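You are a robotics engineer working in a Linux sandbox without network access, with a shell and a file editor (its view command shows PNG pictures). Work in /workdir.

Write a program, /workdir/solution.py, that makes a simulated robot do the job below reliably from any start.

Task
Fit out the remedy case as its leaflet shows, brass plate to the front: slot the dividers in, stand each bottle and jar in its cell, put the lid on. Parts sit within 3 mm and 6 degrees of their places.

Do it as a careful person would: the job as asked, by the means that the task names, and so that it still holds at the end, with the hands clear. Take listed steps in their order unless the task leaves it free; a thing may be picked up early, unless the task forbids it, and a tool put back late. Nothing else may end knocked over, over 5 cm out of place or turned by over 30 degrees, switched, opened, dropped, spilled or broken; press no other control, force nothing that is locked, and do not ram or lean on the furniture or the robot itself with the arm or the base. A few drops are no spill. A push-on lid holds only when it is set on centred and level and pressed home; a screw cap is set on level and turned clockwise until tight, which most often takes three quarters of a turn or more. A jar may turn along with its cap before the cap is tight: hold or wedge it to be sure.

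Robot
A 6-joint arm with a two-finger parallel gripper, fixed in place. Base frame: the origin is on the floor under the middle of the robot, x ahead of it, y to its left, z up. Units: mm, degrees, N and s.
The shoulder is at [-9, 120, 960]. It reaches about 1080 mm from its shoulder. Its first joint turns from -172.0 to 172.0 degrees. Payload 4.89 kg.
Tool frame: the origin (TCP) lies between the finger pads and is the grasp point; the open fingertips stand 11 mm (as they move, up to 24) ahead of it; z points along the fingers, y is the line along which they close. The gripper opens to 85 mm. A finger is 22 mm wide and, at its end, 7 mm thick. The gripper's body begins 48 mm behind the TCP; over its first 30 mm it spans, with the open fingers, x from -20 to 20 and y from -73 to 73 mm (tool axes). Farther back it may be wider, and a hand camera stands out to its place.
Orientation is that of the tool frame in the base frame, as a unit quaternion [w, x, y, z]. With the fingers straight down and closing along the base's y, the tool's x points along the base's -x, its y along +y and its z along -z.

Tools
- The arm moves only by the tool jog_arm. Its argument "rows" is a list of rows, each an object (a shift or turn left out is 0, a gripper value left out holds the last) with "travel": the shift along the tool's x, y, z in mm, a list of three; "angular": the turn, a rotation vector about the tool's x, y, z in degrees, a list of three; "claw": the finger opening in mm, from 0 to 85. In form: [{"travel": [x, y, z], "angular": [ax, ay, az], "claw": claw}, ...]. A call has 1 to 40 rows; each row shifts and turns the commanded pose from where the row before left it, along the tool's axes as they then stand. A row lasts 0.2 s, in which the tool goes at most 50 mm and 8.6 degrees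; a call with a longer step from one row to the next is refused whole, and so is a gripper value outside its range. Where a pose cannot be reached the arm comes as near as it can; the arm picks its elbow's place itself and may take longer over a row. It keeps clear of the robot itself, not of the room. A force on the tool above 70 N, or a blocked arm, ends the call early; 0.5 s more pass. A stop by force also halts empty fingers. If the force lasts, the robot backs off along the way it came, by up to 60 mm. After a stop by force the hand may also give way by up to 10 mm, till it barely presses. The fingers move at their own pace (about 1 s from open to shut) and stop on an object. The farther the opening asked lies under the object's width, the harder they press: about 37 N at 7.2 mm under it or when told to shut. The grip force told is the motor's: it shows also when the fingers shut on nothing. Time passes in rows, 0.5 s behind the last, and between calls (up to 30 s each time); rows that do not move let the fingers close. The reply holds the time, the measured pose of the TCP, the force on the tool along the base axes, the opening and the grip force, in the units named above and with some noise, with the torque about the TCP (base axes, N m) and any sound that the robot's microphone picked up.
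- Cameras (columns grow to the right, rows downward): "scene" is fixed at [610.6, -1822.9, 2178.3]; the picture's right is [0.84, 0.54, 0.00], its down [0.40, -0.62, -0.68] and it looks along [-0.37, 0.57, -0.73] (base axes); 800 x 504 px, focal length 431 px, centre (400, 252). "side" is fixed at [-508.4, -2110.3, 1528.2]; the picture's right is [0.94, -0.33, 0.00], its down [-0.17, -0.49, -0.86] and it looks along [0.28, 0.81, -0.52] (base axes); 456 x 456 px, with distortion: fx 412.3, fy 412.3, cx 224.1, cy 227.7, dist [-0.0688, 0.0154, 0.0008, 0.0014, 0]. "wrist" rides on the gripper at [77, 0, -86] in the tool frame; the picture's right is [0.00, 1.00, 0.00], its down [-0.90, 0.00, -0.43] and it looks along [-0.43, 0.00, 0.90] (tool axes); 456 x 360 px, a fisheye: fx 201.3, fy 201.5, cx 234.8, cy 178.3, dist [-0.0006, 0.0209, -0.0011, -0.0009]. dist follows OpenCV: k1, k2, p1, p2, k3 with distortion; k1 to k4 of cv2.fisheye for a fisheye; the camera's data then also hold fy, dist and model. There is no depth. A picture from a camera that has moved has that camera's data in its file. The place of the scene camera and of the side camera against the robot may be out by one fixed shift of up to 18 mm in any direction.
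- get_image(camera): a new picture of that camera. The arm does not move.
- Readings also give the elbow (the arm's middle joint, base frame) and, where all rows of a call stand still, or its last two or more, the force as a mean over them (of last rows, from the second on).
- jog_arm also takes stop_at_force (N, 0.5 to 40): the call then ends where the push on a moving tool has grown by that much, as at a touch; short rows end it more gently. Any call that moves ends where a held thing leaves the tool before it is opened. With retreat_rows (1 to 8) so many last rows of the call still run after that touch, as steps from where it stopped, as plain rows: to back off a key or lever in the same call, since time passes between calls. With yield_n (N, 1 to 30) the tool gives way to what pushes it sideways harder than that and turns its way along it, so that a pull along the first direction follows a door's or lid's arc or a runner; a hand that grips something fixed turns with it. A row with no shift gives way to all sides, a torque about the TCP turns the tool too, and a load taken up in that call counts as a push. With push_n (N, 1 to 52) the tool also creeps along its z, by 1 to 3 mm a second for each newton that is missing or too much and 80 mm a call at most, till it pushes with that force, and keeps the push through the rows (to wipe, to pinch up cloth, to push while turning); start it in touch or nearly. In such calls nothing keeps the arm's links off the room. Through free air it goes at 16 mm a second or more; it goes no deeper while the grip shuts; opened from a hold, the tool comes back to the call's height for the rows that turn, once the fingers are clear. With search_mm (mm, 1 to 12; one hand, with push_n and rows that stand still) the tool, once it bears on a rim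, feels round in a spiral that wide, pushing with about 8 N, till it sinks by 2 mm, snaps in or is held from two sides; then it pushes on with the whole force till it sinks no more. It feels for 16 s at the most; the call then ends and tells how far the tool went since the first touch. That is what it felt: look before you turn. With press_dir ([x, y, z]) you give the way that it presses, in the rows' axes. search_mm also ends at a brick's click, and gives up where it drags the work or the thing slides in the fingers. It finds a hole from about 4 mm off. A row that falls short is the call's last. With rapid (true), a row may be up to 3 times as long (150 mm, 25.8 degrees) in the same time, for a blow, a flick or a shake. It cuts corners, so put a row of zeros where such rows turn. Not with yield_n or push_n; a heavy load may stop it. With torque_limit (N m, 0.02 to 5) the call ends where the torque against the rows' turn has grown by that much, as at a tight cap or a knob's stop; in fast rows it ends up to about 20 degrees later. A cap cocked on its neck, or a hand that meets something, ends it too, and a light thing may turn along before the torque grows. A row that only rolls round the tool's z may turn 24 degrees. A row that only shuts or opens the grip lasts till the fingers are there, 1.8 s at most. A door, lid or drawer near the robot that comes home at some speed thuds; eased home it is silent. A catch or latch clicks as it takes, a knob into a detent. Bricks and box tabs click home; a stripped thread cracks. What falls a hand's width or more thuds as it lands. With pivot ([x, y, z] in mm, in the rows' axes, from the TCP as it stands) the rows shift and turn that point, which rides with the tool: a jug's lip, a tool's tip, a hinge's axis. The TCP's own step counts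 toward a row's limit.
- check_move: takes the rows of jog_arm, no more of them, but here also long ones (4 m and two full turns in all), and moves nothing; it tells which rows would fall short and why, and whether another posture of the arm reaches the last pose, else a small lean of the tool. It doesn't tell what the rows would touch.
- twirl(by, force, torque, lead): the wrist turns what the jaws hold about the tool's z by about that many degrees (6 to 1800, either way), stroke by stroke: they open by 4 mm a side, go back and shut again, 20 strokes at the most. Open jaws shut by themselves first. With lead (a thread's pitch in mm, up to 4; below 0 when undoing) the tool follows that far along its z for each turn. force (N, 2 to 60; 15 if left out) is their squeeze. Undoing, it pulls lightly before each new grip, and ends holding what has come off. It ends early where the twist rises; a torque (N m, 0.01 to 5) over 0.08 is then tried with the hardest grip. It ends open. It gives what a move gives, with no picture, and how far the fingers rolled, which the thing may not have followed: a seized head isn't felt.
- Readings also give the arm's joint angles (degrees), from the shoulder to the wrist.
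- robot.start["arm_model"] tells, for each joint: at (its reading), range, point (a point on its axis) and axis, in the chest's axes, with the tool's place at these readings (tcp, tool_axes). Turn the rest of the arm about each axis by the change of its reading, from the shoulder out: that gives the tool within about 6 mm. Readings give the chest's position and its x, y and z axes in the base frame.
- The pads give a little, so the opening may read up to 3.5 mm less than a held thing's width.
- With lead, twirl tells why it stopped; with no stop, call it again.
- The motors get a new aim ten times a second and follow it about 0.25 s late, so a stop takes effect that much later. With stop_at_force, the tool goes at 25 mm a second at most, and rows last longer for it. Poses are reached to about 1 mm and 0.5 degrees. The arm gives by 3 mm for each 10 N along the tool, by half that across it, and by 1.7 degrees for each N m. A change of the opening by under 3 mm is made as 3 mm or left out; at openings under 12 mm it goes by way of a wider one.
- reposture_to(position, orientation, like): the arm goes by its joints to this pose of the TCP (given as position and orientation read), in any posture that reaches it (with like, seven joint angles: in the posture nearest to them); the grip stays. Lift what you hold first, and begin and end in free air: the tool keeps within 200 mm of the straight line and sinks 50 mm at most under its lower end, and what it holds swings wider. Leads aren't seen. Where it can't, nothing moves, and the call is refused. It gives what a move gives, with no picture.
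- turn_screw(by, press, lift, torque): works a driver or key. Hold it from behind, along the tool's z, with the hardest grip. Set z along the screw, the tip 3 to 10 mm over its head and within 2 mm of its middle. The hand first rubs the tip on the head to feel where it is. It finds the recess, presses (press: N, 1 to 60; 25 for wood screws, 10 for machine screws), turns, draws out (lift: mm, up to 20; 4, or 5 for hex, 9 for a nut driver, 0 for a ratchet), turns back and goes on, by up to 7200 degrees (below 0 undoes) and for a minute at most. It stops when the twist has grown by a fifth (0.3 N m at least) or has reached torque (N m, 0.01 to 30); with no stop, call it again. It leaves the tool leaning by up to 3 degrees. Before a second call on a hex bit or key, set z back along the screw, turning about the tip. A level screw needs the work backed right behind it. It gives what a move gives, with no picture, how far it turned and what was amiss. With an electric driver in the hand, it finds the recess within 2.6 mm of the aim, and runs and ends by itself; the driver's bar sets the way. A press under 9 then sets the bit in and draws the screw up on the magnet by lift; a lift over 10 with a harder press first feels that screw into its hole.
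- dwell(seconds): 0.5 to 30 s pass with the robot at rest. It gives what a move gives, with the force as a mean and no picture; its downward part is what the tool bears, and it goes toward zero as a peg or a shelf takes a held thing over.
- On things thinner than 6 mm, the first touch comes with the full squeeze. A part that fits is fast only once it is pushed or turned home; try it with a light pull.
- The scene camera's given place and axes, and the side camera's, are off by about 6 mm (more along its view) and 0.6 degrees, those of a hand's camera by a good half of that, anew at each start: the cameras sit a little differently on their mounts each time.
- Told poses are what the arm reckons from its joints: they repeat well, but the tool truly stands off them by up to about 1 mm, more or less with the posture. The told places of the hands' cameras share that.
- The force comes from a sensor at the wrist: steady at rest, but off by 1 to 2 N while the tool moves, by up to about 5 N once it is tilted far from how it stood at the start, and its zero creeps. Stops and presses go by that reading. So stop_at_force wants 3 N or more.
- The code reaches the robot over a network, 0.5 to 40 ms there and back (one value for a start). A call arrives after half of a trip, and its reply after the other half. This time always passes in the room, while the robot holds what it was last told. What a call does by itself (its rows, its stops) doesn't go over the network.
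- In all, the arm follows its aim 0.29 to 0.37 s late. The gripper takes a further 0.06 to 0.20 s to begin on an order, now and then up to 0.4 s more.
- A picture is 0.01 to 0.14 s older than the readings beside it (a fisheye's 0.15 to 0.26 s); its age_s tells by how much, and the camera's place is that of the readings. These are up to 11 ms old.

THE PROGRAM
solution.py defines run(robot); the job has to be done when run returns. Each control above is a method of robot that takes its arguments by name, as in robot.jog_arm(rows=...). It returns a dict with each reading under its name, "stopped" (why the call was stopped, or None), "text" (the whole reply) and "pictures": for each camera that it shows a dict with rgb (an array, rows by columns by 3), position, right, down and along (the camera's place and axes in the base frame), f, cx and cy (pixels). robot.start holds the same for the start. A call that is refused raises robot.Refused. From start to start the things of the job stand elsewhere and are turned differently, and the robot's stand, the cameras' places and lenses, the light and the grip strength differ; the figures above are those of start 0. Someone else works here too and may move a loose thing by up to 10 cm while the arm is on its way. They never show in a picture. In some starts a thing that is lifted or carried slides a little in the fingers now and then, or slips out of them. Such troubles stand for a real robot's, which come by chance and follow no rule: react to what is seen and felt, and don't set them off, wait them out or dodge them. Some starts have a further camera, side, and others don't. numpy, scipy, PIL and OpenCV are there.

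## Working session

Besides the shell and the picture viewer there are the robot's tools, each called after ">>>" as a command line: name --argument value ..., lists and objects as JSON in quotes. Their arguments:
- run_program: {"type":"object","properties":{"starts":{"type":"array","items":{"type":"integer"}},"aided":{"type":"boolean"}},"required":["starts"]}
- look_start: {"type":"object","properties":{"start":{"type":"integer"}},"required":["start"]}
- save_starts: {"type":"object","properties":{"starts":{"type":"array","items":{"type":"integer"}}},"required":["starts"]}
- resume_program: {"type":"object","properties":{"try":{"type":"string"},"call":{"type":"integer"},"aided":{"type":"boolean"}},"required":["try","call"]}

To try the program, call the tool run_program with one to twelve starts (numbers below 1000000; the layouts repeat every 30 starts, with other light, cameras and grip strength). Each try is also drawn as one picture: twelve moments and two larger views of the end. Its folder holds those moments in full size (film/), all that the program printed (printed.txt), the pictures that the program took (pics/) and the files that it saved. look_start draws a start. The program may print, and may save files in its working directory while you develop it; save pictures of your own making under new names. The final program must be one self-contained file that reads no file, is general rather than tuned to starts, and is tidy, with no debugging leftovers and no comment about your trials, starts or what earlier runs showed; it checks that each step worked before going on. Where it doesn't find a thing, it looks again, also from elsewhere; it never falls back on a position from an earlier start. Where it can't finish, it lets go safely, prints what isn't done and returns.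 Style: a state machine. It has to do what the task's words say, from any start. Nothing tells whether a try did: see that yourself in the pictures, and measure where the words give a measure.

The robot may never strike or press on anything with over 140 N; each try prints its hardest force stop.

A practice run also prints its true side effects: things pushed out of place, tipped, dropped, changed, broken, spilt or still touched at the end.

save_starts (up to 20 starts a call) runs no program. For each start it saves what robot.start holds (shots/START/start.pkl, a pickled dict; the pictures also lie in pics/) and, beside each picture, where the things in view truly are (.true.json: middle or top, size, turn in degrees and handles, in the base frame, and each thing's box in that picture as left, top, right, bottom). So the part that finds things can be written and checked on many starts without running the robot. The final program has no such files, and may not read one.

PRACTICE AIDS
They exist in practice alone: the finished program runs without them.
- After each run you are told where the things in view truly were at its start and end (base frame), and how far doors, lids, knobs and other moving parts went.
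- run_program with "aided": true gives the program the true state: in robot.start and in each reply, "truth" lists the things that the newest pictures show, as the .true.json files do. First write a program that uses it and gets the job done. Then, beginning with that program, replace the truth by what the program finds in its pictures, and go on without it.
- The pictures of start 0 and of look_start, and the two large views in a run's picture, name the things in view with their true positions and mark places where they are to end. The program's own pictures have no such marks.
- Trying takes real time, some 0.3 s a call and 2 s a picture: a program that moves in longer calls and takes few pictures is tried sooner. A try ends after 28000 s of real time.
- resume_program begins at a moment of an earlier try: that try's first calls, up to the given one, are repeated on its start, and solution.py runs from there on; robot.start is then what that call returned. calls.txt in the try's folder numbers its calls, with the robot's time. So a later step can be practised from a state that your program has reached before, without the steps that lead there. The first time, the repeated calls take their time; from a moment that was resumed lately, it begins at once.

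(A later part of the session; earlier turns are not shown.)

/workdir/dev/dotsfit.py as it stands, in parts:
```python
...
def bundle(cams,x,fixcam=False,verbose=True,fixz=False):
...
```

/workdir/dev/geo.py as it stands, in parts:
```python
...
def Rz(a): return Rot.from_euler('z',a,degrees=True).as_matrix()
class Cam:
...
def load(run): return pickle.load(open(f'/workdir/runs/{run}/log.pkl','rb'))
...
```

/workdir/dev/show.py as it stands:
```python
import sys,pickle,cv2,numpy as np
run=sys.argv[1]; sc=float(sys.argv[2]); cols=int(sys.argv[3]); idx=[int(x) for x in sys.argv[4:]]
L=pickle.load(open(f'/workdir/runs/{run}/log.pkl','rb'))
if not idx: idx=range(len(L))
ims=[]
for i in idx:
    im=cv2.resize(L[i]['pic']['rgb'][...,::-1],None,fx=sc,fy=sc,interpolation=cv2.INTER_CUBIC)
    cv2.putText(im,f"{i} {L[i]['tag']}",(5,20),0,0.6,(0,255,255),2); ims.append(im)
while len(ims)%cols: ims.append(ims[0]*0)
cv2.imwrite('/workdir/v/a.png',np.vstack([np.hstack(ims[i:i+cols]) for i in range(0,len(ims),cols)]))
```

View /workdir/v/a.png

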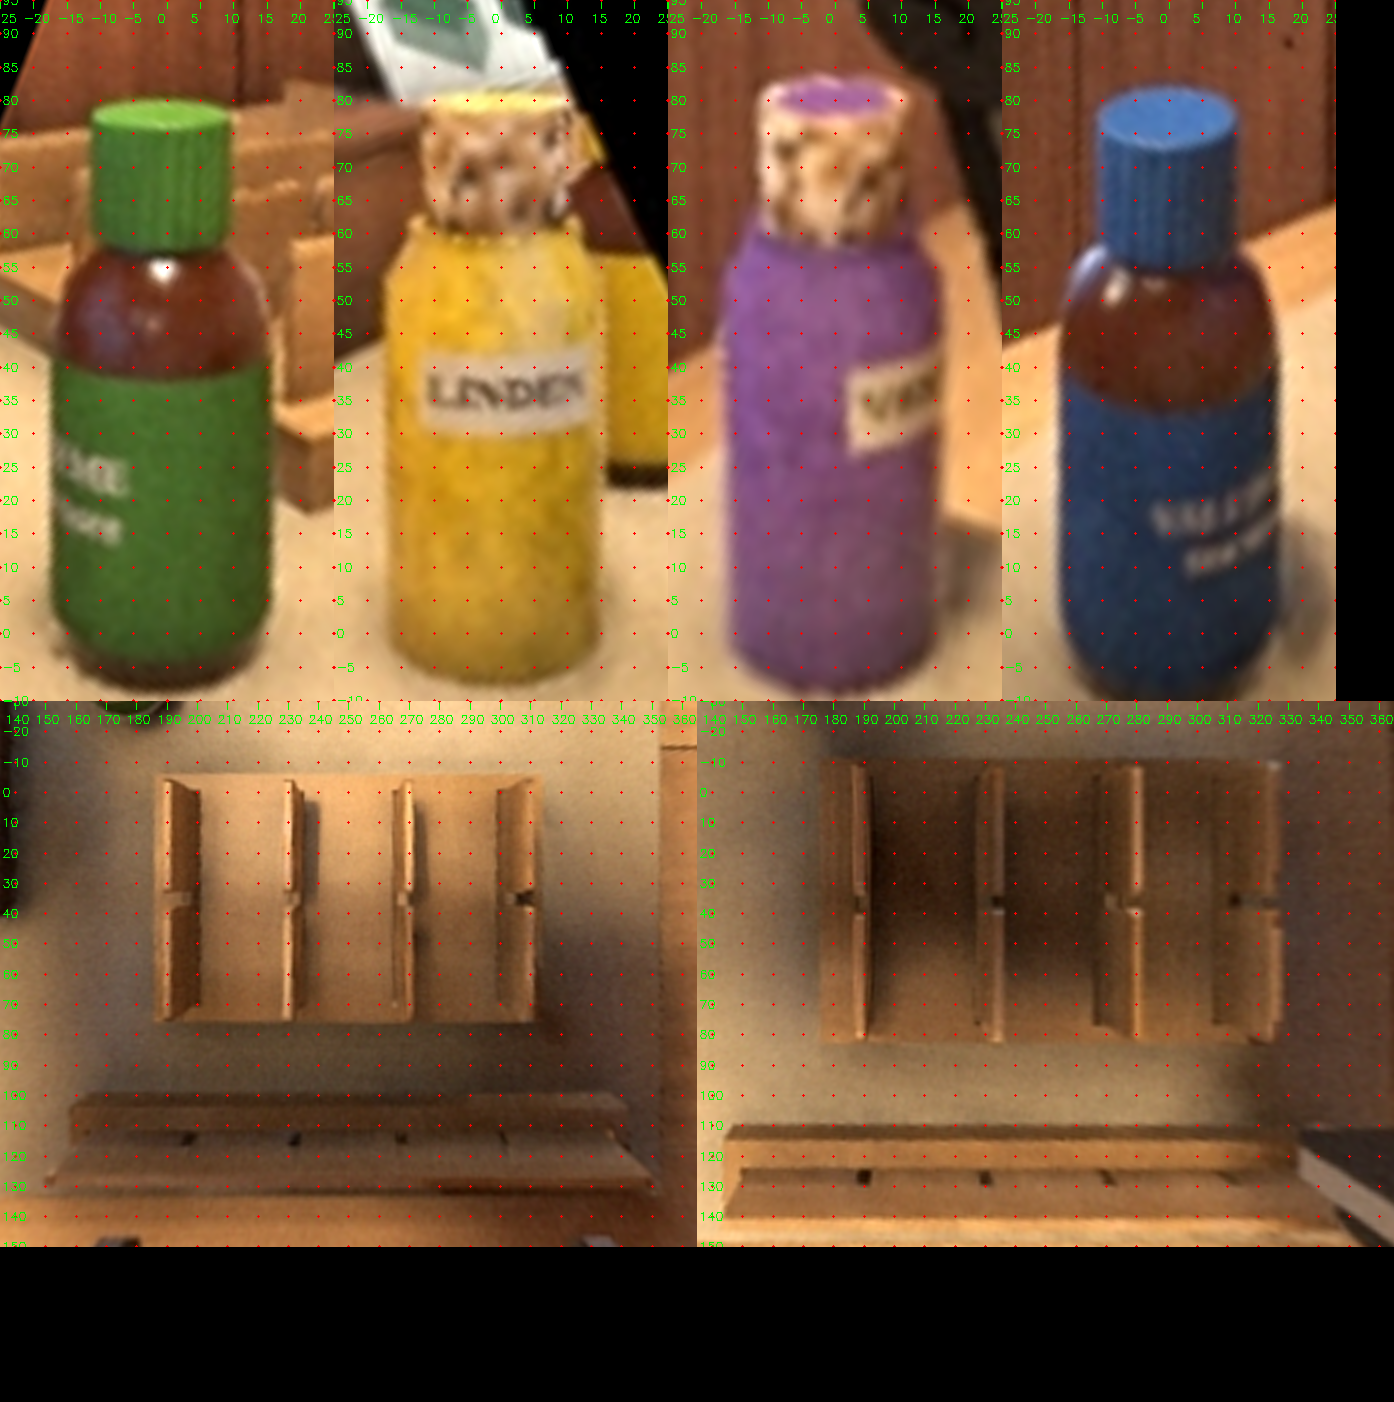

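```bash
cd /workdir/dev; cat > arm.py <<'EOF'
def qmat(q): return Rot.from_quat([q[1],q[2],q[3],q[0]]).as_matrix()
DOWN=np.diag([-1.,1,-1])
def Ry(a): return Rot.from_euler('y',a,degrees=True).as_matrix()
def Rx(a): return Rot.from_euler('x',a,degrees=True).as_matrix()
def rv(R): return np.degrees(Rot.from_matrix(R).as_rotvec())
def T(yaw=0,tilt=0,roll=0): return Rz(yaw)@Ry(-tilt)@Rx(roll)@DOWN
UP=np.array([0,0,1.]); MOUNT=np.array([77.6,-.5,-86.6])
class Arm:
    def __init__(s,robot):
        s.r=robot; s.take(robot.start); s.ap,s.aR=s.p,s.R; s.log=[]; s.fix=np.zeros(6); s.truth={}; s.note=None
    def take(s,d):
        s.d=d; s.p=np.array(d['position'],float); s.R=qmat(d['orientation']); s.F=np.array(d['ft_force']); return d
    def rows(s,way,step,turn=8):
        p,R=s.ap,s.aR; rows=[]
        for q,Q in way:
            q=np.array(q,float); r=Rot.from_matrix(R.T@Q).as_rotvec()
            n=max(1,int(np.ceil(max(np.linalg.norm(q-p)/step,np.degrees(np.linalg.norm(r))/turn))))
            for i in range(n):
                Ri=R@Rot.from_rotvec(r*i/n).as_matrix()
                rows.append({'travel':(Ri.T@(q-p)/n).tolist(),'angular':np.degrees(r/n).tolist()})
            p,R=q,Q
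        return rows
    def go(s,p,R=None,step=40,claw=None,settle=0,via=(),**k):
        R=s.aR if R is None else R; p=np.array(p,float)
        rows=s.rows(list(via)+[(p,R)],step)+[{}]*settle
        if claw is not None: rows[0]=dict(rows[0],claw=claw)
        for i in range(0,len(rows),40):
            d=s.take(s.r.jog_arm(rows=rows[i:i+40],**k))
            if d['stopped']: break
        s.ap,s.aR=p,R
        if d['stopped'] or np.linalg.norm(s.p-p)>1.2 and not k: s.ap=s.p
        if np.linalg.norm(rv(s.R@R.T))>0.7 and not k: s.aR=s.R
        if d['stopped'] and 'as much as was asked' not in d['stopped']: print('STOP',d['stopped'],d['text'])
        if 'sound' in d or 'heard' in d['text']: print('SOUND',d['text'])
        return d
    def exact(s,p,R=None,tol=0.4):
        R=s.aR if R is None else R
        s.go(p,R)
        for i in range(4):
            e=s.p-p; w=rv(s.R@R.T)
            if np.linalg.norm(e[:2])<tol and abs(e[2])<0.6 and np.abs(w).max()<0.3: break
            s.ap=s.ap+0.7*e; s.aR=Rot.from_rotvec(np.radians(np.where(abs(w)>0.25,0.6*w,0))).as_matrix()@s.aR
            s.go(p,R)
    def claw(s,c):
        return s.take(s.r.jog_arm(rows=[{'claw':c}]))
    def pic(s,tag):
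        d=s.r.get_image(camera='wrist')
        s.log.append(dict(tag=tag,p=s.p,R=s.R,pic=d['pictures']['wrist'],opening=s.d['opening'],truth=d.get('truth'),joints=s.d['joint angles'],fix=s.fix,note=s.note))
        s.truth=d.get('truth')
        return Cam(d['pictures']['wrist'],s.fix)
    def view(s,tag,c,R,**k):
        s.go(c-R@MOUNT,R,settle=2,**k); return s.pic(tag)
    def reach(s,*way):
        rows=s.rows(way,3000,80)
        return 'every row' in s.r.check_move(rows=rows)['text']
    def save(s): pickle.dump(s.log,open('log.pkl','wb'))
EOF
cat > ex4.py <<'EOF'
def things(t): return t['things'] if isinstance(t,dict) else t
def run(robot):
    a=Arm(robot)
    try: job(a,robot)
    finally: a.save()
def job(a,robot):
    th=things(robot.start['truth'])
    ld=[t for t in th if t['name']=='long divider'][0]
    yaw=ld['yaw']+90; O=np.r_[ld['centre'][:2],752.]-Rz(yaw)@[126,250,0]
    def W(x,y,z): return O+Rz(yaw)@np.array([x,y,z])
    a.go(np.r_[a.p[:2],1000],claw=30)
    cams=[a.view('cal',W(*p),T(yaw+r[0],*r[1:])) for p,r in [((0,0,220),(0,0,0)),((0,0,200),(0,-20,0)),((0,0,190),(0,15,0)),((0,0,200),(90,0,0)),((0,0,200),(0,0,20)),((0,0,200),(-90,0,0))]]
    x=np.r_[O[:2],yaw,762,np.zeros(6)]
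    x=bundle(cams[:1],x,fixcam=True); x=bundle(cams,x); a.fix=x[4:]; O=np.r_[x[:2],752]; yaw=x[2]
    def recase():
        nonlocal O,yaw,x
        c=a.view('case',W(0,0,220),T(yaw))
        try:
            x2=bundle([c],x,fixcam=True,fixz=True,verbose=False); print('case moved',x2[:3]-x[:3]); x=x2; O=np.r_[x[:2],752]; yaw=x[2]
        except Exception as e: print('no case')
        a.note=(O,yaw)
    def near(name,p):
        c=[t for t in things(a.truth) if name in t['name']]
        if not c: return None
        return min(c,key=lambda t:np.linalg.norm(np.array(t['centre'])-p))
    def rel(name,p):
        t=near(name,p)
        return None if t is None else (Rz(-yaw)@(np.array(t['centre'])-p),round(t['yaw']+90-yaw,1),t['tilt'])
    def insert(p,R,z0,z1,tag,name):
        a.exact(p+UP*z0,R); a.go(a.ap,settle=1); a.pic('hand '+tag); print(tag,'above',rel(name,p),'err',Rz(-yaw)@(a.p-p-UP*z0),rv(a.R@R.T),'F',a.F)
        d=a.go(p+UP*z1,R,step=2.5,stop_at_force=5)
        print(tag,'in',Rz(-yaw)@(a.p-p),a.F,d['moment'],bool(d['stopped']),d['opening'])
    G=12
    for i,Y in enumerate((-60,-20,20,60)):
        p=W(36,190+40*i,23); a.view('rack',W(0,190+40*i,220),T(yaw),claw=20)
        t=near('short',p); p=np.r_[t['centre'][:2],752+43-G+24]; R=T(yaw)
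        a.go(p+UP*30,R); a.exact(p,R); d=a.claw(0); print('grip',d['opening'],d['grasp_force'],a.F,d['moment'])
        a.go(p+UP*25,step=8); a.go(p+UP*75)
        q=W(0,Y,50-G+24); a.go(q+UP*68,T(yaw))
        insert(q,T(yaw),54,-2,'short%d'%i,'short')
        a.claw(14); a.go(q+UP*60); recase(); print('  ->',rel('short',W(0,Y,30)))
    a.view('rack',W(60,250,220),T(yaw),claw=20)
    t=near('long',W(126,250,23)); p=np.r_[t['centre'][:2],752+43-G+24]; R=T(yaw-90)
    a.go(p+UP*70,R); a.go(p+UP*30); a.exact(p,R); d=a.claw(0); print('grip',d['opening'],d['grasp_force'],a.F,d['moment'])
    a.go(p+UP*25,step=8); a.go(p+UP*75)
    q=W(0,0,50-G+24); a.go(q+UP*68,T(yaw-90))
    insert(q,T(yaw-90),54,-2,'long','long')
    a.claw(14); a.go(q+UP*60); recase(); print('  ->',rel('long',W(0,0,30)))
    names=['hawthorn','valerian','arnica','thyme','yarrow','violet','marigold','sage','rose','linden']
    for i,n in enumerate(names):
        t=[t for t in th if n in t['name']][0]; top=78 if i<5 else 80
        p=np.r_[t['centre'][:2],752+top]
        a.view('look '+n,p+UP*150+Rz(yaw)@[-30,0,0],T(yaw),claw=50)
        t=near(n,p); p2=np.r_[t['centre'][:2],752+top]; R=T(yaw)
        if np.linalg.norm(p2-p)>3: print('MOVED',n,p2-p)
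        p=p2+UP*(22-15)
        a.go(p+UP*35,R,settle=2); a.pic('over '+n); a.exact(p,R); d=a.claw(10); print('grip',n,d['opening'],d['grasp_force'],a.F,d['moment'])
        a.go(p+UP*15,step=8); a.go(p+UP*100)
        q=W(20 if i<5 else -20,80-40*(i%5),10+top+22-15); a.go(q+UP*90,T(yaw))
        insert(q,T(yaw),54,-2,n,n)
        a.claw(28); a.go(q+UP*50); recase(); print('  ->',rel(n,q-UP*(7+top/2)))
    t=[t for t in th if 'lid' in t['name']][0]
    p=np.r_[t['centre'][:2],839]
    a.view('look lid',p+UP*150+Rz(yaw)@[-30,0,0],T(yaw),claw=40)
    t=near('lid',p); p=np.r_[t['centre'][:2],835+12]; R=T(t['yaw']+90-90)
    a.go(p+UP*60,R,settle=2); a.pic('over lid'); a.exact(p,R); d=a.claw(0); print('grip lid',d['opening'],d['grasp_force'],a.F,d['moment'])
    a.go(p+UP*15,step=8); a.go(p+UP*105,settle=2); print('weight',a.F)
    q=W(0,0,48+83+12); a.go(q+UP*57,T(yaw-90))
    insert(q,T(yaw-90),50,-4,'lid','lid')
    a.claw(40); a.go(q+UP*50); a.view('end',W(-150,0,250),T(yaw,10)); print('  ->',rel('lid',W(0,0,0)),near('lid',q))
EOF
cat > mk.sh <<'EOF'
#!/bin/bash
cd /workdir/dev; cat "$@" | grep -v -E '^from (geo|dotsfit|tomo) import' > ../solution.py
EOF
chmod +x mk.sh; ./mk.sh geo.py dotsfit.py arm.py ex4.py
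```

```text
(no output)
```

>>> run_program --starts '[2]' --aided true

```text
start 2: the program ran to its end; ended at 459 s after 356 calls; force stops 0; side effects: none; picture: runs/007_start2/film.png
truly, at the start (base frame, mm): short divider middle [747.0, 302.0, 775.0], turned -98.0 degrees; short divider middle [742.0, 263.0, 775.0], turned -98.0 degrees; short divider middle [736.0, 223.0, 775.0], turned -98.0 degrees; short divider middle [731.0, 183.0, 775.0], turned -98.0 degrees; long divider middle [831.0, 231.0, 775.0], turned -98.0 degrees; hawthorn tincture bottle middle [518.0, -142.0, 791.0], turned -14.0 degrees; valerian tincture bottle middle [595.0, 262.0, 791.0], turned -98.0 degrees; arnica tincture bottle middle [589.0, -272.0, 791.0], turned -98.0 degrees; thyme tincture bottle middle [638.0, 166.0, 791.0], turned -98.0 degrees; yarrow tincture bottle middle [517.0, -323.0, 791.0], turned -98.0 degrees; corked violet jar middle [607.0, 351.0, 792.0], turned -98.0 degrees; corked marigold jar middle [586.0, -332.0, 792.0], turned -98.0 degrees; corked sage jar middle [533.0, -204.0, 792.0], turned -98.0 degrees; corked rose jar middle [582.0, 198.0, 792.0], turned -98.0 degrees; corked linden jar middle [590.0, -196.0, 792.0], turned 29.0 degrees; case lid middle [726.0, -265.0, 796.0], turned -98.0 degrees
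truly, at the end (base frame, mm): short divider middle [678.0, 60.0, 782.0], turned -97.0 degrees; short divider middle [673.0, 19.0, 782.0], turned -98.0 degrees; short divider middle [668.0, -21.0, 782.0], turned -97.0 degrees; short divider middle [663.0, -60.0, 782.0], turned -97.0 degrees; long divider middle [671.0, -1.0, 782.0], turned -97.0 degrees; hawthorn tincture bottle middle [701.0, 78.0, 801.0], turned -15.0 degrees; valerian tincture bottle middle [696.0, 37.0, 801.0], turned -98.0 degrees; arnica tincture bottle middle [692.0, -2.0, 801.0], turned -103.0 degrees; thyme tincture bottle middle [685.0, -43.0, 801.0], turned -98.0 degrees; yarrow tincture bottle middle [681.0, -82.0, 801.0], turned -98.0 degrees; corked violet jar middle [662.0, 82.0, 802.0], turned -98.0 degrees; corked marigold jar middle [657.0, 42.0, 802.0], turned -98.0 degrees; corked sage jar middle [651.0, 3.0, 802.0], turned -98.0 degrees; corked rose jar middle [646.0, -38.0, 802.0], turned -98.0 degrees; corked linden jar middle [641.0, -77.0, 802.0], turned 29.0 degrees; case lid middle [726.0, -265.0, 796.0], turned -98.0 degrees
4(-0.7), 0)
grip marigold 22.4 41.1 [-0.2 -0.4  0.1] [0.08, -0.02, 0.02]
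marigold above (array([ 0.83, -0.38,  7.  ]), np.float64(-0.7), 0) err [ 0.21 -0.25  0.1 ] [0.01 0.11 0.08] F [ 0.1 -0.6 -0.4]
marigold in [ 0.21 -0.25  0.  ] [ 0.1 -0.6  1.3] [0.09, -0.02, 0.02] False 22.4
case moved [ 0.16 -0.1   0.14]
  -> (array([ 0.83, -0.38,  0.  ]), np.float64(-0.8), 0)
grip sage 22.4 40.2 [-0.2 -0.4  0.1] [0.04, -0.04, 0.03]
sage above (array([-0.33,  0.31,  6.  ]), np.float64(-0.8), 0) err [ 0.21 -0.03 -0.4 ] [ 0.11 -0.01 -0.18] F [-0.1 -0.2 -0.2]
sage in [ 0.52 -0.09  0.1 ] [-0.6  0.4  4.7] [-0.02, 0.03, 0.02] False 22.4
case moved [-0.06  0.08 -0.07]
  -> (array([-0.33,  0.31,  0.  ]), np.float64(-0.8), 0)
grip rose 22.8 40.5 [-0.2 -0.6  0.5] [0.1, -0.02, 0.01]
rose above (array([-1.06, -1.23,  5.  ]), np.float64(-0.8), 1) err [-0.29 -0.12 -0.4 ] [ 0.    0.   -0.11] F [-0.1 -0.1 -0.1]
rose in [ 0.94 -0.27  1.7 ] [-0.5 -0.8  4.1] [0.12, 0.04, 0.03] False 22.8
no case
  -> (array([-0.07, -1.1 ,  0.  ]), np.float64(-0.8), 0)
grip linden 22.4 40.7 [-0.1 -0.4  0.6] [0.07, -0.02, 0.02]
linden above (array([ 0.87, -0.29,  7.  ]), np.float64(126.2), 0) err [-0.05 -0.21  0.  ] [ 0.12  0.11 -0.11] F [ 0.  -0.4  0. ]
linden in [-0.27 -0.84 -0.3 ] [0.3 0.  2.7] [0.08, 0.01, 0.03] False 22.4
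no case
  -> (array([-0.12, -0.42,  0.  ]), np.float64(126.2), 0)
grip lid 12.0 41.2 [ 0.7 -0.4  0.7] [0.07, -0.01, 0.03]
STOP stopped in row 3: the held thing left the tool; the commanded pose is now the measured one clock: 440.2
position: [726.1, -265.1, 947.9]
orientation: [0.001, 0.754, 0.657, 0.0]
ft_force: [0.2, -0.6, -0.3]
moment: [0.08, 0.03, 0.0]
opening: 0.0
grasp_force: 27.8
joint angles: [-32.4, 33.2, 0.0, 75.6, 108.8, 90.1, 65.5]
elbow: [259.9, -119.0, 1315.9]
joints allow a turn about the tool's z of: [110.0, -240.0]
chest position: [0.4, -0.2, 960.2]
chest axes: [[1.0, 0.0, -0.0001], [0.0, 1.0, 0.0], [0.0001, 0.0, 1.0]]
stopped in row 3: the held thing left the tool; the commanded pose is now the measured one
weight [ 0.2 -0.6 -0.3]
lid above (array([  87.87, -256.23,  -99.  ]), np.float64(-0.8), 0) err [ 0.11  0.87 -0.7 ] [-0.25 -0.07  0.1 ] F [ 0.  -0.7  0.3]
lid in [ 0.21  0.89 -3.6 ] [ 0.2 -0.6  0.2] [0.09, 0.03, 0.02] False 0.0
  -> (array([  87.87, -256.23,   44.  ]), np.float64(-0.8), 0) {'name': 'case lid', 'centre': [726.0, -265.0, 796.0], 'size': [218.0, 98.0, 87.0], 'yaw': -98.0, 'tilt': 0, 'foot_top_z': [752.0, 839.0], 'handles': [[726.0, -265.0, 831.0]]}
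```

```bash
cd /workdir; cut -c1-200 runs/007_start2/printed.txt | sed 's/np.float64//g' | head -75; python3 - <<'EOF'
import pickle
L=pickle.load(open('/workdir/runs/007_start2/log.pkl','rb'))
print([(i,l['tag']) for i,l in enumerate(L)])
EOF
```

```text
8 [672.41   0.17  -7.84 756.78  -0.     0.    -0.     0.    -0.    -0.  ] 0.08690429441995755
sd [0.06 0.06 0.06 0.22 0.   0.   0.   0.   0.   0.  ]
52 [671.27   0.06  -7.47 762.41  -1.02   0.83  -5.83  -0.21   0.28  -0.27] 0.14323789249477584
sd [0.03 0.03 0.03 0.12 0.2  0.22 0.12 0.06 0.05 0.03]
grip 3.2 36.3 [ 0.  -0.3 -0.1] [0.04, 0.0, 0.01]
short0 above (array([-0.4 , -0.62, 22.  ]), (0.5), 0) err [ 0.47 -0.31 -0.3 ] [-0.11  0.12  0.01] F [-0.1 -0.2 -0.2]
short0 in [ 0.21 -0.65 -0.4 ] [-0.4  0.1  2.1] [0.0, -0.06, 0.01] False 3.2
case moved [ 0.18 -0.41  0.02]
  -> (array([-0.65, -0.24,  0.  ]), (-0.6), 0)
grip 3.2 36.6 [-0.3  0.3  0.5] [-0.02, -0.06, 0.03]
short1 above (array([ 0.25, -0.79, 22.  ]), (0.4), 0) err [ 0.21 -0.49  0.1 ] [-0.11  0.01 -0.01] F [-0.1  0.3 -0.4]
short1 in [-0.12 -0.33  0.2 ] [0.5 0.3 0.7] [-0.04, 0.05, 0.01] True 3.2
case moved [-0.47  0.41 -0.21]
  -> (array([ 0.84, -1.13,  0.  ]), (-0.3), 0)
grip 3.2 36.5 [-0.1 -0.1 -0.3] [0.02, -0.03, 0.0]
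short2 above (array([-0.66,  0.03, 22.  ]), (-0.3), 0) err [0.21 0.35 0.6 ] [ 0.01  0.11 -0.14] F [-0.3 -0.3 -0.3]
short2 in [ 0.1  -0.37  0.7 ] [-0.5 -0.1  3. ] [0.01, -0.12, 0.02] False 3.2
case moved [0.57 0.09 0.19]
  -> (array([-1.01, -1.12,  0.  ]), (-0.5), 0)
grip 3.6 36.7 [-0.2  1.3  0.1] [0.0, -0.08, -0.02]
short3 above (array([-1.25, -0.81, 23.  ]), (0.5), 0) err [-0.37 -0.59  0.2 ] [0.01 0.11 0.24] F [ 0.2 -0.1 -0.3]
short3 in [ 0.38 -0.19 -0.7 ] [3.4 0.1 1.5] [0.06, -0.03, -0.03] False 3.2
case moved [-0.46  0.05  0.12]
  -> (array([-0.79,  0.19,  0.  ]), (0.3), 0)
grip 3.2 36.2 [-0.4  0.  -0.1] [0.04, -0.05, -0.01]
long above (array([-0.06, -0.21, 22.  ]), (0.3), 0) err [-0.13  0.29  0.4 ] [0.09 0.08 0.13] F [-0.6 -0.1 -0.1]
long in [-0.16 -0.22  0.3 ] [-0.9  0.   4.3] [0.05, 0.04, 0.0] False 3.2
case moved [0.2  0.06 0.1 ]
  -> (array([-0.13, -1.29,  0.  ]), (0.2), 0)
grip hawthorn 20.8 39.6 [ 0.1 -0.2  0.1] [0.01, 0.02, 0.03]
hawthorn above (array([-1.19, -0.25,  8.  ]), (82.2), 0) err [-0.35  0.26  0.2 ] [ 0.22 -0.13  0.02] F [-0.3  0.1 -0.5]
hawthorn in [0.49 0.77 0.  ] [-0.7 -0.1  1.6] [0.02, -0.1, 0.01] False 20.8
case moved [-0.08  0.03 -0.11]
  -> (array([-0.33,  0.86,  0.  ]), (82.4), 0)
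grip valerian 20.8 40.9 [-0.7 -0.4  0.8] [0.05, -0.12, 0.02]
valerian above (array([-0.11, -0.42,  9.  ]), (-0.6), 0) err [-0.12 -0.32  0.3 ] [ 0.11 -0.12  0.13] F [-0.4  0.1 -0.7]
valerian in [ 0.   -0.51 -0.3 ] [-1.  -0.3  0.8] [0.02, -0.05, 0.03] False 20.8
no case
  -> (array([-0.11, -0.42,  0.  ]), (-0.6), 0)
grip arnica 20.8 40.8 [-0.3 -0.1  0.4] [-0.01, -0.05, 0.01]
arnica above (array([-0.08,  0.26,  8.  ]), (-5.6), 0) err [-0.14 -0.05 -0.3 ] [ 0.11 -0.01  0.13] F [-0.5 -0.7 -0.6]
arnica in [-0.08  0.26  0.3 ] [-0.7 -0.1  3.4] [0.03, -0.02, 0.02] False 20.8
no case
  -> (array([0.91, 0.39, 0.  ]), (-5.6), 0)
grip thyme 20.8 40.9 [-0.6 -0.1  0.5] [0.07, -0.08, 0.03]
thyme above (array([-0.91, -0.18,  8.  ]), (-0.6), 0) err [-0.09  0.53  0.  ] [ 0.11 -0.01  0.13] F [-0.3 -0.5 -0.3]
thyme in [ 0.03 -0.46 -0.3 ] [-0.7 -0.6  1.3] [0.1, -0.07, 0.02] False 20.8
case moved [ 0.08 -0.21  0.08]
  -> (array([-0.78, -1.17,  0.  ]), (-0.7), 0)
grip yarrow 20.8 40.5 [-0.3 -0.6  0.5] [0.09, -0.05, 0.02]
yarrow above (array([ 0.02, -0.19,  8.  ]), (-0.7), 0) err [ 0.02 -0.19  0.4 ] [ 0.11 -0.01  0.04] F [-0.7 -0.3 -0.5]
yarrow in [ 0.45 -0.44  0.4 ] [-0.9 -0.4  1.5] [0.08, -0.1, 0.04] False 20.8
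no case
  -> (array([ 0.02, -0.19,  0.  ]), (-0.7), 0)
grip violet 22.4 40.6 [-0.1 -0.7  0.7] [0.09, -0.03, 0.03]
violet above (array([0.42, 0.09, 7.  ]), (-0.7), 1) err [ 0.09 -0.46 -0.4 ] [ 0.11 -0.01  0.04] F [-0.2 -0.7 -0.1]
violet in [ 0.66 -0.19 -0.2 ] [-0.9 -0.4  3.2] [0.11, -0.01, 0.03] False 22.4
case moved [-0.31  0.18 -0.03]
  -> (array([0.42, 0.09, 0.  ]), (-0.7), 0)
grip marigold 22.4 41.1 [-0.2 -0.4  0.1] [0.08, -0.02, 0.02]
marigold above (array([ 0.83, -0.38,  7.  ]), (-0.7), 0) err [ 0.21 -0.25  0.1 ] [0.01 0.11 0.08] F [ 0.1 -0.6 -0.4]
marigold in [ 0.21 -0.25  0.  ] [ 0.1 -0.6  1.3] [0.09, -0.02, 0.02] False 22.4
case moved [ 0.16 -0.1   0.14]
  -> (array([ 0.83, -0.38,  0.  ]), (-0.8), 0)
grip sage 22.4 40.2 [-0.2 -0.4  0.1] [0.04, -0.04, 0.03]
sage above (array([-0.33,  0.31,  6.  ]), (-0.8), 0) err [ 0.21 -0.03 -0.4 ] [ 0.11 -0.01 -0.18] F [-0.1 -0.2 -0.2]
sage in [ 0.52 -0.09  0.1 ] [-0.6  0.4  4.7] [-0.02, 0.03, 0.02] False 22.4
case moved [-0.06  0.08 -0.07]
  -> (array([-0.33,  0.31,  0.  ]), (-0.8), 0)
grip rose 22.8 40.5 [-0.2 -0.6  0.5] [0.1, -0.02, 0.01]
rose above (array([-1.06, -1.23,  5.  ]), (-0.8), 1) err [-0.29 -0.12 -0.4 ] [ 0.    0.   -0.11] F [-0.1 -0.1 -0.1]
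rose in [ 0.94 -0.27  1.7 ] [-0.5 -0.8  4.1] [0.12, 0.04, 0.03] False 22.8
no case
  -> (array([-0.07, -1.1 ,  0.  ]), (-0.8), 0)
grip linden 22.4 40.7 [-0.1 -0.4  0.6] [0.07, -0.02, 0.02]
[(0, 'cal'), (1, 'cal'), (2, 'cal'), (3, 'cal'), (4, 'cal'), (5, 'cal'), (6, 'rack'), (7, 'hand short0'), (8, 'case'), (9, 'rack'), (10, 'hand short1'), (11, 'case'), (12, 'rack'), (13, 'hand short2'), (14, 'case'), (15, 'rack'), (16, 'hand short3'), (17, 'case'), (18, 'rack'), (19, 'hand long'), (20, 'case'), (21, 'look hawthorn'), (22, 'over hawthorn'), (23, 'hand hawthorn'), (24, 'case'), (25, 'look valerian'), (26, 'over valerian'), (27, 'hand valerian'), (28, 'case'), (29, 'look arnica'), (30, 'over arnica'), (31, 'hand arnica'), (32, 'case'), (33, 'look thyme'), (34, 'over thyme'), (35, 'hand thyme'), (36, 'case'), (37, 'look yarrow'), (38, 'over yarrow'), (39, 'hand yarrow'), (40, 'case'), (41, 'look violet'), (42, 'over violet'), (43, 'hand violet'), (44, 'case'), (45, 'look marigold'), (46, 'over marigold'), (47, 'hand marigold'), (48, 'case'), (49, 'look sage'), (50, 'over sage'), (51, 'hand sage'), (52, 'case'), (53, 'look rose'), (54, 'over rose'), (55, 'hand rose'), (56, 'case'), (57, 'look linden'), (58, 'over linden'), (59, 'hand linden'), (60, 'case'), (61, 'look lid'), (62, 'over lid'), (63, 'hand lid'), (64, 'end')]
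```

View /workdir/runs/007_start2/film.png

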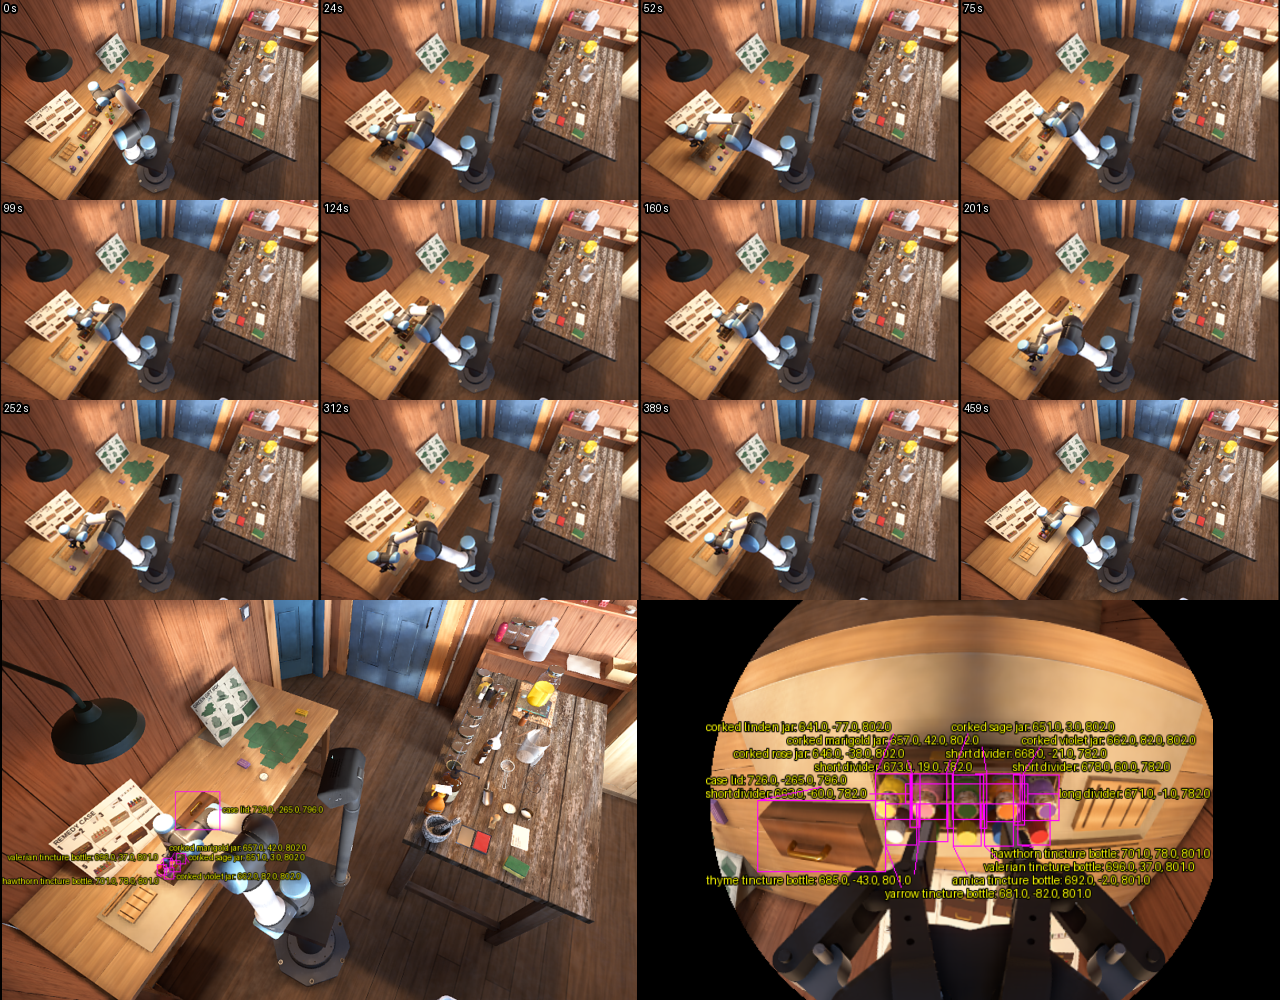

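```bash
cd /workdir; tail -26 runs/007_start2/calls.txt; python3 dev/show.py 007_start2 1.35 3 7 19 23 43 60 62
```

```text
331 424.3 s jog_arm
332 426.1 s jog_arm
333 427.2 s jog_arm
334 429.1 s jog_arm
335 429.1 s get_image
336 431.6 s jog_arm
337 431.6 s get_image
338 435.1 s jog_arm
339 435.2 s get_image
340 436.2 s jog_arm
341 437.9 s jog_arm
342 439.0 s jog_arm
343 440.2 s jog_arm
344 442.3 s jog_arm
345 443.2 s jog_arm
346 444.1 s jog_arm
347 445.0 s jog_arm
348 445.9 s jog_arm
349 446.8 s jog_arm
350 447.9 s jog_arm
351 447.9 s get_image
352 453.0 s jog_arm
353 454.5 s jog_arm
354 455.6 s jog_arm
355 459.0 s jog_arm
356 459.1 s get_image
```

View /workdir/v/a.png

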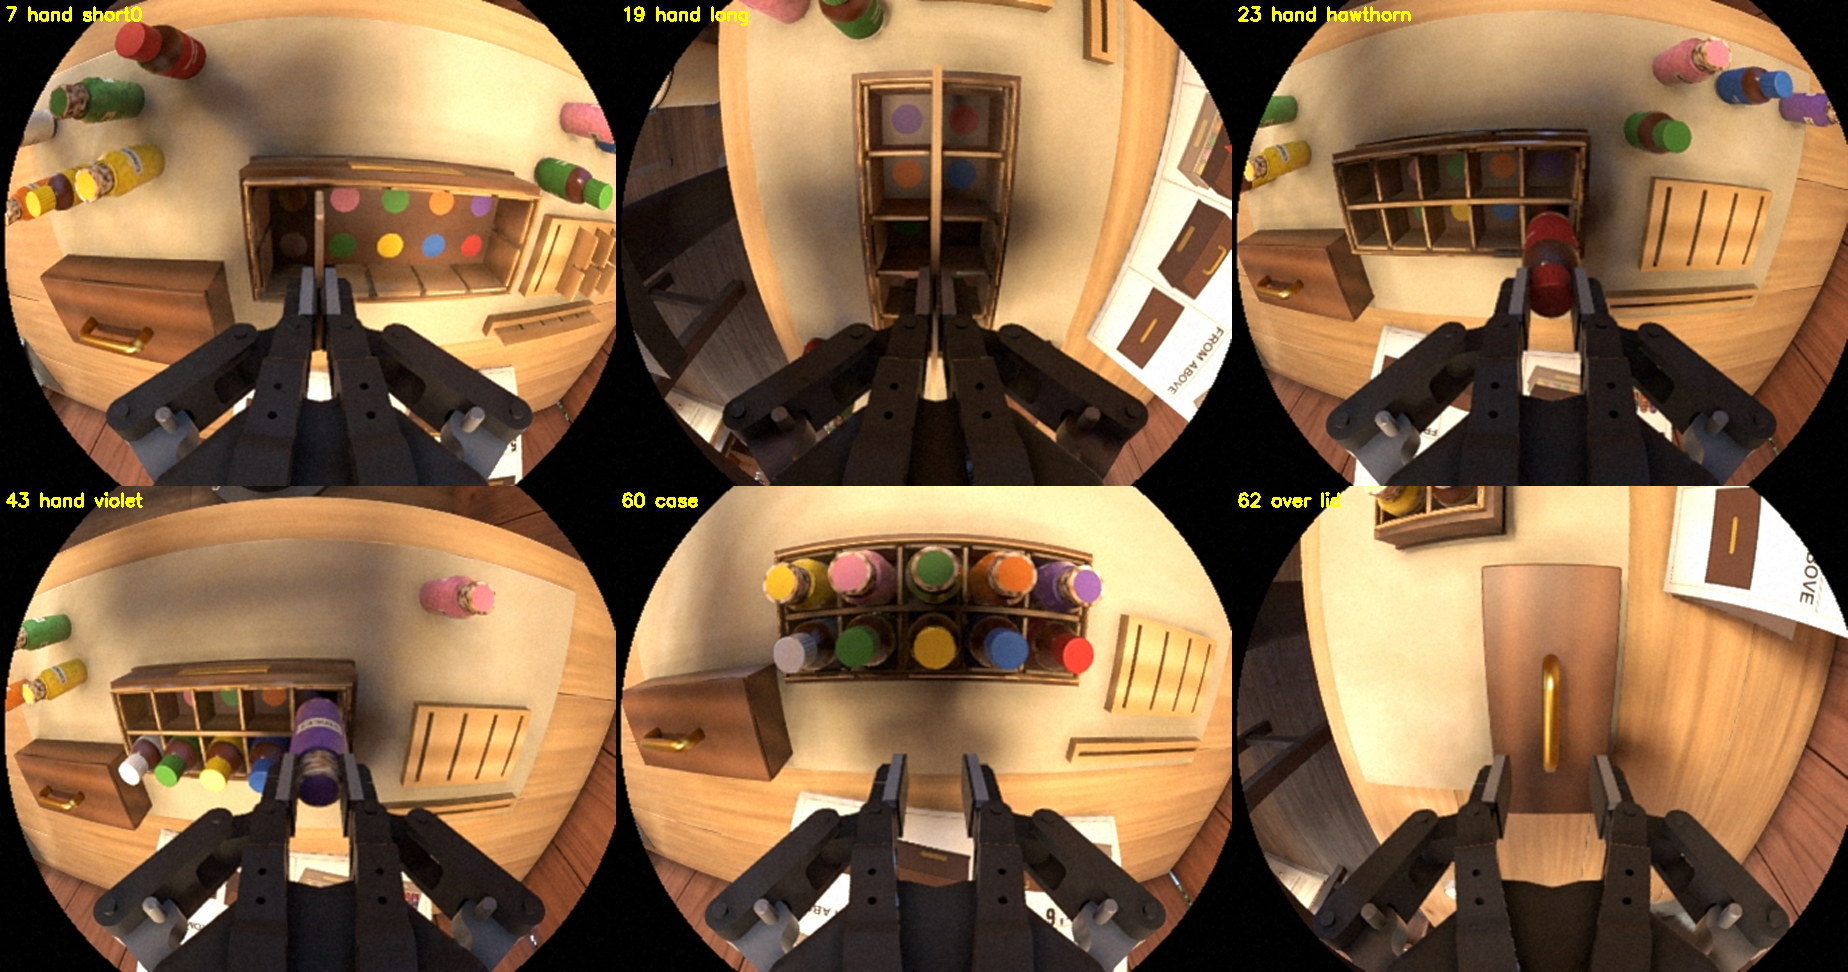

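```bash
cd /workdir/dev; cat > ex5.py <<'EOF'
def things(t): return t['things'] if isinstance(t,dict) else t
def run(robot):
    a=Arm(robot)
    try: job(a,robot)
    finally: a.save()
def job(a,robot):
    yaw=-7.4; O=np.array([671.3,0.1,752])
    def W(x,y,z): return O+Rz(yaw)@np.array([x,y,z])
    def lid():
        t=[t for t in things(a.truth) if 'lid' in t['name']]
        return [(x['centre'],x['yaw'],x['tilt']) for x in t]
    p=np.array([726,-265,847.]); R=T(-98)
    a.exact(p,R); d=a.claw(0); print('grip lid',d['opening'],d['grasp_force'],a.F,d['moment'])
    for z in (5,10,15,25,40,60,80,105):
        d=a.go(p+UP*z,step=5,settle=3); a.pic('lift'); print(z,a.F,d['moment'],d['opening'],d['grasp_force'],lid())
        if d['stopped']: return
    q=W(0,0,48+83+12); a.go(q+UP*57,T(yaw-90),step=25)
    a.exact(q+UP*50,T(yaw-90)); a.go(a.ap,settle=3); a.pic('hand lid'); print(a.F,lid())
    for z in (12,6,-5):
        d=a.go(q+UP*z,step=2.5,stop_at_force=6); print('in',Rz(-yaw)@(a.p-q),a.F,d['moment'],bool(d['stopped']),d['opening'])
    a.pic('in'); print(lid())
    a.claw(40); a.go(q+UP*50); a.view('end',W(-150,0,250),T(yaw,10)); print(lid())
    a.view('end',W(-160,0,110),T(yaw,40))
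    a.view('end',W(-150,0,250),T(yaw,10))
    a.view('leaf',W(60,-90,290),T(yaw,65))
EOF
./mk.sh geo.py dotsfit.py arm.py ex5.py
```

```text
(no output)
```

>>> resume_program --try "007_start2" --call 338 --aided true

```text
start 2: the program ran to its end; ended at 444 s after 10 calls; force stops 0; side effects: none; picture: runs/008_start2/film.png
truly, at the start (base frame, mm): short divider middle [747.0, 302.0, 775.0], turned -98.0 degrees; short divider middle [742.0, 263.0, 775.0], turned -98.0 degrees; short divider middle [736.0, 223.0, 775.0], turned -98.0 degrees; short divider middle [731.0, 183.0, 775.0], turned -98.0 degrees; long divider middle [831.0, 231.0, 775.0], turned -98.0 degrees; hawthorn tincture bottle middle [518.0, -142.0, 791.0], turned -14.0 degrees; valerian tincture bottle middle [595.0, 262.0, 791.0], turned -98.0 degrees; arnica tincture bottle middle [589.0, -272.0, 791.0], turned -98.0 degrees; thyme tincture bottle middle [638.0, 166.0, 791.0], turned -98.0 degrees; yarrow tincture bottle middle [517.0, -323.0, 791.0], turned -98.0 degrees; corked violet jar middle [607.0, 351.0, 792.0], turned -98.0 degrees; corked marigold jar middle [586.0, -332.0, 792.0], turned -98.0 degrees; corked sage jar middle [533.0, -204.0, 792.0], turned -98.0 degrees; corked rose jar middle [582.0, 198.0, 792.0], turned -98.0 degrees; corked linden jar middle [590.0, -196.0, 792.0], turned 29.0 degrees; case lid middle [726.0, -265.0, 796.0], turned -98.0 degrees
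truly, at the end (base frame, mm): short divider middle [678.0, 60.0, 782.0], turned -97.0 degrees; short divider middle [673.0, 19.0, 782.0], turned -98.0 degrees; short divider middle [663.0, -60.0, 782.0], turned -97.0 degrees; long divider middle [671.0, -1.0, 782.0], turned -97.0 degrees; hawthorn tincture bottle middle [701.0, 78.0, 801.0], turned -15.0 degrees; valerian tincture bottle middle [696.0, 37.0, 801.0], turned -98.0 degrees; arnica tincture bottle middle [692.0, -2.0, 801.0], turned -103.0 degrees; thyme tincture bottle middle [685.0, -43.0, 801.0], turned -98.0 degrees; yarrow tincture bottle middle [681.0, -82.0, 801.0], turned -98.0 degrees; corked violet jar middle [662.0, 82.0, 802.0], turned -98.0 degrees; corked marigold jar middle [657.0, 42.0, 802.0], turned -98.0 degrees; corked sage jar middle [651.0, 3.0, 802.0], turned -98.0 degrees; corked rose jar middle [646.0, -38.0, 802.0], turned -98.0 degrees; corked linden jar middle [641.0, -77.0, 802.0], turned 29.0 degrees; case lid middle [725.0, -265.0, 796.0], turned -99.0 degrees; remedy case middle [671.0, 0.0, 780.0], turned -98.0 degrees
grip lid 12.0 40.4 [ 0.5 -0.4  0.5] [0.06, -0.02, 0.02]
5 [ 0.1 -0.8 -1.5] [0.12, 0.01, 0.0] 12.0 40.9 [([726.0, -265.0, 800.0], -99.0, 0)]
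10 [ 0.4 -0.4 -1.5] [0.06, 0.05, 0.01] 12.0 41.0 [([726.0, -265.0, 806.0], -99.0, 0)]
15 [ 0.5 -0.4 -1.6] [0.06, 0.06, 0.01] 12.0 40.4 [([726.0, -265.0, 811.0], -99.0, 0)]
STOP stopped in row 4: the held thing left the tool; the commanded pose is now the measured one clock: 443.5
position: [725.8, -264.7, 872.1]
orientation: [-0.002, 0.758, 0.652, 0.002]
ft_force: [0.2, -0.4, 0.2]
mean force: [0.12, -0.32, 0.4]
moment: [0.08, 0.03, 0.01]
opening: 0.0
grasp_force: 28.0
joint angles: [-32.5, 37.4, 0.0, 80.5, 117.7, 89.7, 66.1]
elbow: [280.9, -133.0, 1298.0]
joints allow a turn about the tool's z of: [110.0, -240.0]
chest position: [0.3, -0.2, 960.2]
chest axes: [[1.0, 0.0, 0.0], [0.0, 1.0, 0.0], [0.0, 0.0, 1.0]]
stopped in row 4: the held thing left the tool; the commanded pose is now the measured one
25 [ 0.2 -0.4  0.2] [0.08, 0.03, 0.01] 0.0 28.0 [([725.0, -265.0, 796.0], -99.0, 0)]
```

```bash
cd /workdir/dev; python3 - <<'EOF'
s=open('ex5.py').read()
s=s.replace("""    p=np.array([726,-265,847.]); R=T(-98)
""","""    a.claw(40); a.go(a.p+UP*30)
    p=np.array([725.4,-265,847.]); R=T(-98.7)
""")
open('ex5.py','w').write(s)
EOF
./mk.sh geo.py dotsfit.py arm.py ex5.py; tail -3 ../runs/008_start2/calls.txt
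```

```text
346 442.5 s get_image
347 443.5 s jog_arm
348 443.6 s get_image
```

>>> resume_program --try "007_start2" --call 343 --aided true

```text
start 2: the program ran to its end; ended at 487 s after 40 calls; force stops 1, the hardest at 74 N; side effects: none; picture: runs/009_start2/film.png
truly, at the start (base frame, mm): short divider middle [747.0, 302.0, 775.0], turned -98.0 degrees; short divider middle [742.0, 263.0, 775.0], turned -98.0 degrees; short divider middle [736.0, 223.0, 775.0], turned -98.0 degrees; short divider middle [731.0, 183.0, 775.0], turned -98.0 degrees; long divider middle [831.0, 231.0, 775.0], turned -98.0 degrees; hawthorn tincture bottle middle [518.0, -142.0, 791.0], turned -14.0 degrees; valerian tincture bottle middle [595.0, 262.0, 791.0], turned -98.0 degrees; arnica tincture bottle middle [589.0, -272.0, 791.0], turned -98.0 degrees; thyme tincture bottle middle [638.0, 166.0, 791.0], turned -98.0 degrees; yarrow tincture bottle middle [517.0, -323.0, 791.0], turned -98.0 degrees; corked violet jar middle [607.0, 351.0, 792.0], turned -98.0 degrees; corked marigold jar middle [586.0, -332.0, 792.0], turned -98.0 degrees; corked sage jar middle [533.0, -204.0, 792.0], turned -98.0 degrees; corked rose jar middle [582.0, 198.0, 792.0], turned -98.0 degrees; corked linden jar middle [590.0, -196.0, 792.0], turned 29.0 degrees; case lid middle [726.0, -265.0, 796.0], turned -98.0 degrees
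truly, at the end (base frame, mm): yarrow tincture bottle middle [681.0, -82.0, 801.0], turned -98.0 degrees; corked violet jar middle [662.0, 82.0, 802.0], turned -98.0 degrees; corked marigold jar middle [657.0, 42.0, 802.0], turned -98.0 degrees; corked sage jar middle [651.0, 3.0, 802.0], turned -98.0 degrees; corked rose jar middle [646.0, -38.0, 802.0], turned -98.0 degrees; corked linden jar middle [641.0, -77.0, 802.0], turned 29.0 degrees; case lid middle [672.0, 0.0, 844.0], turned -98.0 degrees; remedy case leaflet middle [991.0, -2.0, 873.0], turned -105.0 degrees; remedy case middle [671.0, 0.0, 780.0], turned -98.0 degrees; cream work board middle [671.0, 0.0, 753.0], turned -98.0 degrees
grip lid 12.0 40.8 [ 0.1 -0.5  0.6] [0.13, 0.06, 0.0]
5 [ 0.1 -0.2 -1.3] [0.03, 0.01, 0.0] 12.0 40.8 [([725.0, -265.0, 800.0], -99.0, 0)]
10 [ 0.1 -0.7 -1.7] [0.11, 0.01, 0.0] 12.0 40.9 [([725.0, -265.0, 806.0], -99.0, 0)]
15 [-0.1 -0.2 -1.8] [0.03, -0.02, 0.01] 12.0 41.2 [([725.0, -265.0, 811.0], -99.0, 0)]
25 [ 0.4 -0.2 -1.9] [0.04, 0.04, 0.0] 12.0 40.7 [([725.0, -265.0, 821.0], -99.0, 0)]
40 [ 0.4 -0.5 -1.6] [0.07, 0.05, 0.02] 12.0 40.4 [([725.0, -265.0, 836.0], -99.0, 0)]
60 [ 0.2 -0.5 -1.8] [0.08, 0.03, -0.01] 12.0 41.2 [([725.0, -265.0, 855.0], -99.0, 0)]
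80 [ 0.4 -0.2 -1.6] [0.03, 0.06, 0.0] 12.0 40.4 [([726.0, -265.0, 876.0], -99.0, 0)]
105 [ 0.5 -0.4 -1.5] [0.05, 0.06, 0.0] 12.0 41.3 [([726.0, -265.0, 901.0], -99.0, 0)]
[ 0.4 -0.4 -1.1] [([671.0, 1.0, 893.0], -98.0, 0)]
in [-0.31  0.06 11.4 ] [ 0.2 -0.3 -1.1] [0.04, 0.01, 0.02] False 12.0
in [-0.37 -0.25  5.4 ] [ 0.1 -0.6 -1.3] [0.08, 0.01, 0.03] False 12.0
in [-0.31  0.06 -0.1 ] [ 0.3 -0.1  0.8] [-0.05, 0.04, -0.01] True 12.0
[([671.0, 0.0, 844.0], -98.0, 0)]
[([671.0, 0.0, 844.0], -98.0, 0)]
STOP stopped in row 6: the force on the tool passed its limit at 74 N (the readings are from after the stop); the commanded pose is now the measured one clock: 482.6
position: [620.9, 6.6, 877.3]
orientation: [0.339, 0.06, 0.939, -0.022]
ft_force: [0.0, 2.7, 4.8]
mean force: [-24.09, 6.38, 63.64]
moment: [-0.22, 0.15, -0.23]
opening: 38.8
grasp_force: 0.0
joint angles: [-15.4, 20.5, 0.0, 135.5, 195.5, 84.8, -6.3]
elbow: [206.0, -33.0, 1358.1]
joints allow a turn about the tool's z of: [180.0, -160.0]
chest position: [0.6, -0.3, 960.2]
chest axes: [[1.0, -0.0002, -0.0001], [0.0002, 1.0, 0.0001], [0.0001, -0.0001, 1.0]]
stops so far: 1, the hardest at 74 N
stopped in row 6: the force on the tool passed its limit at 74 N (the readings are from after the stop); the commanded pose is now the measured one
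```

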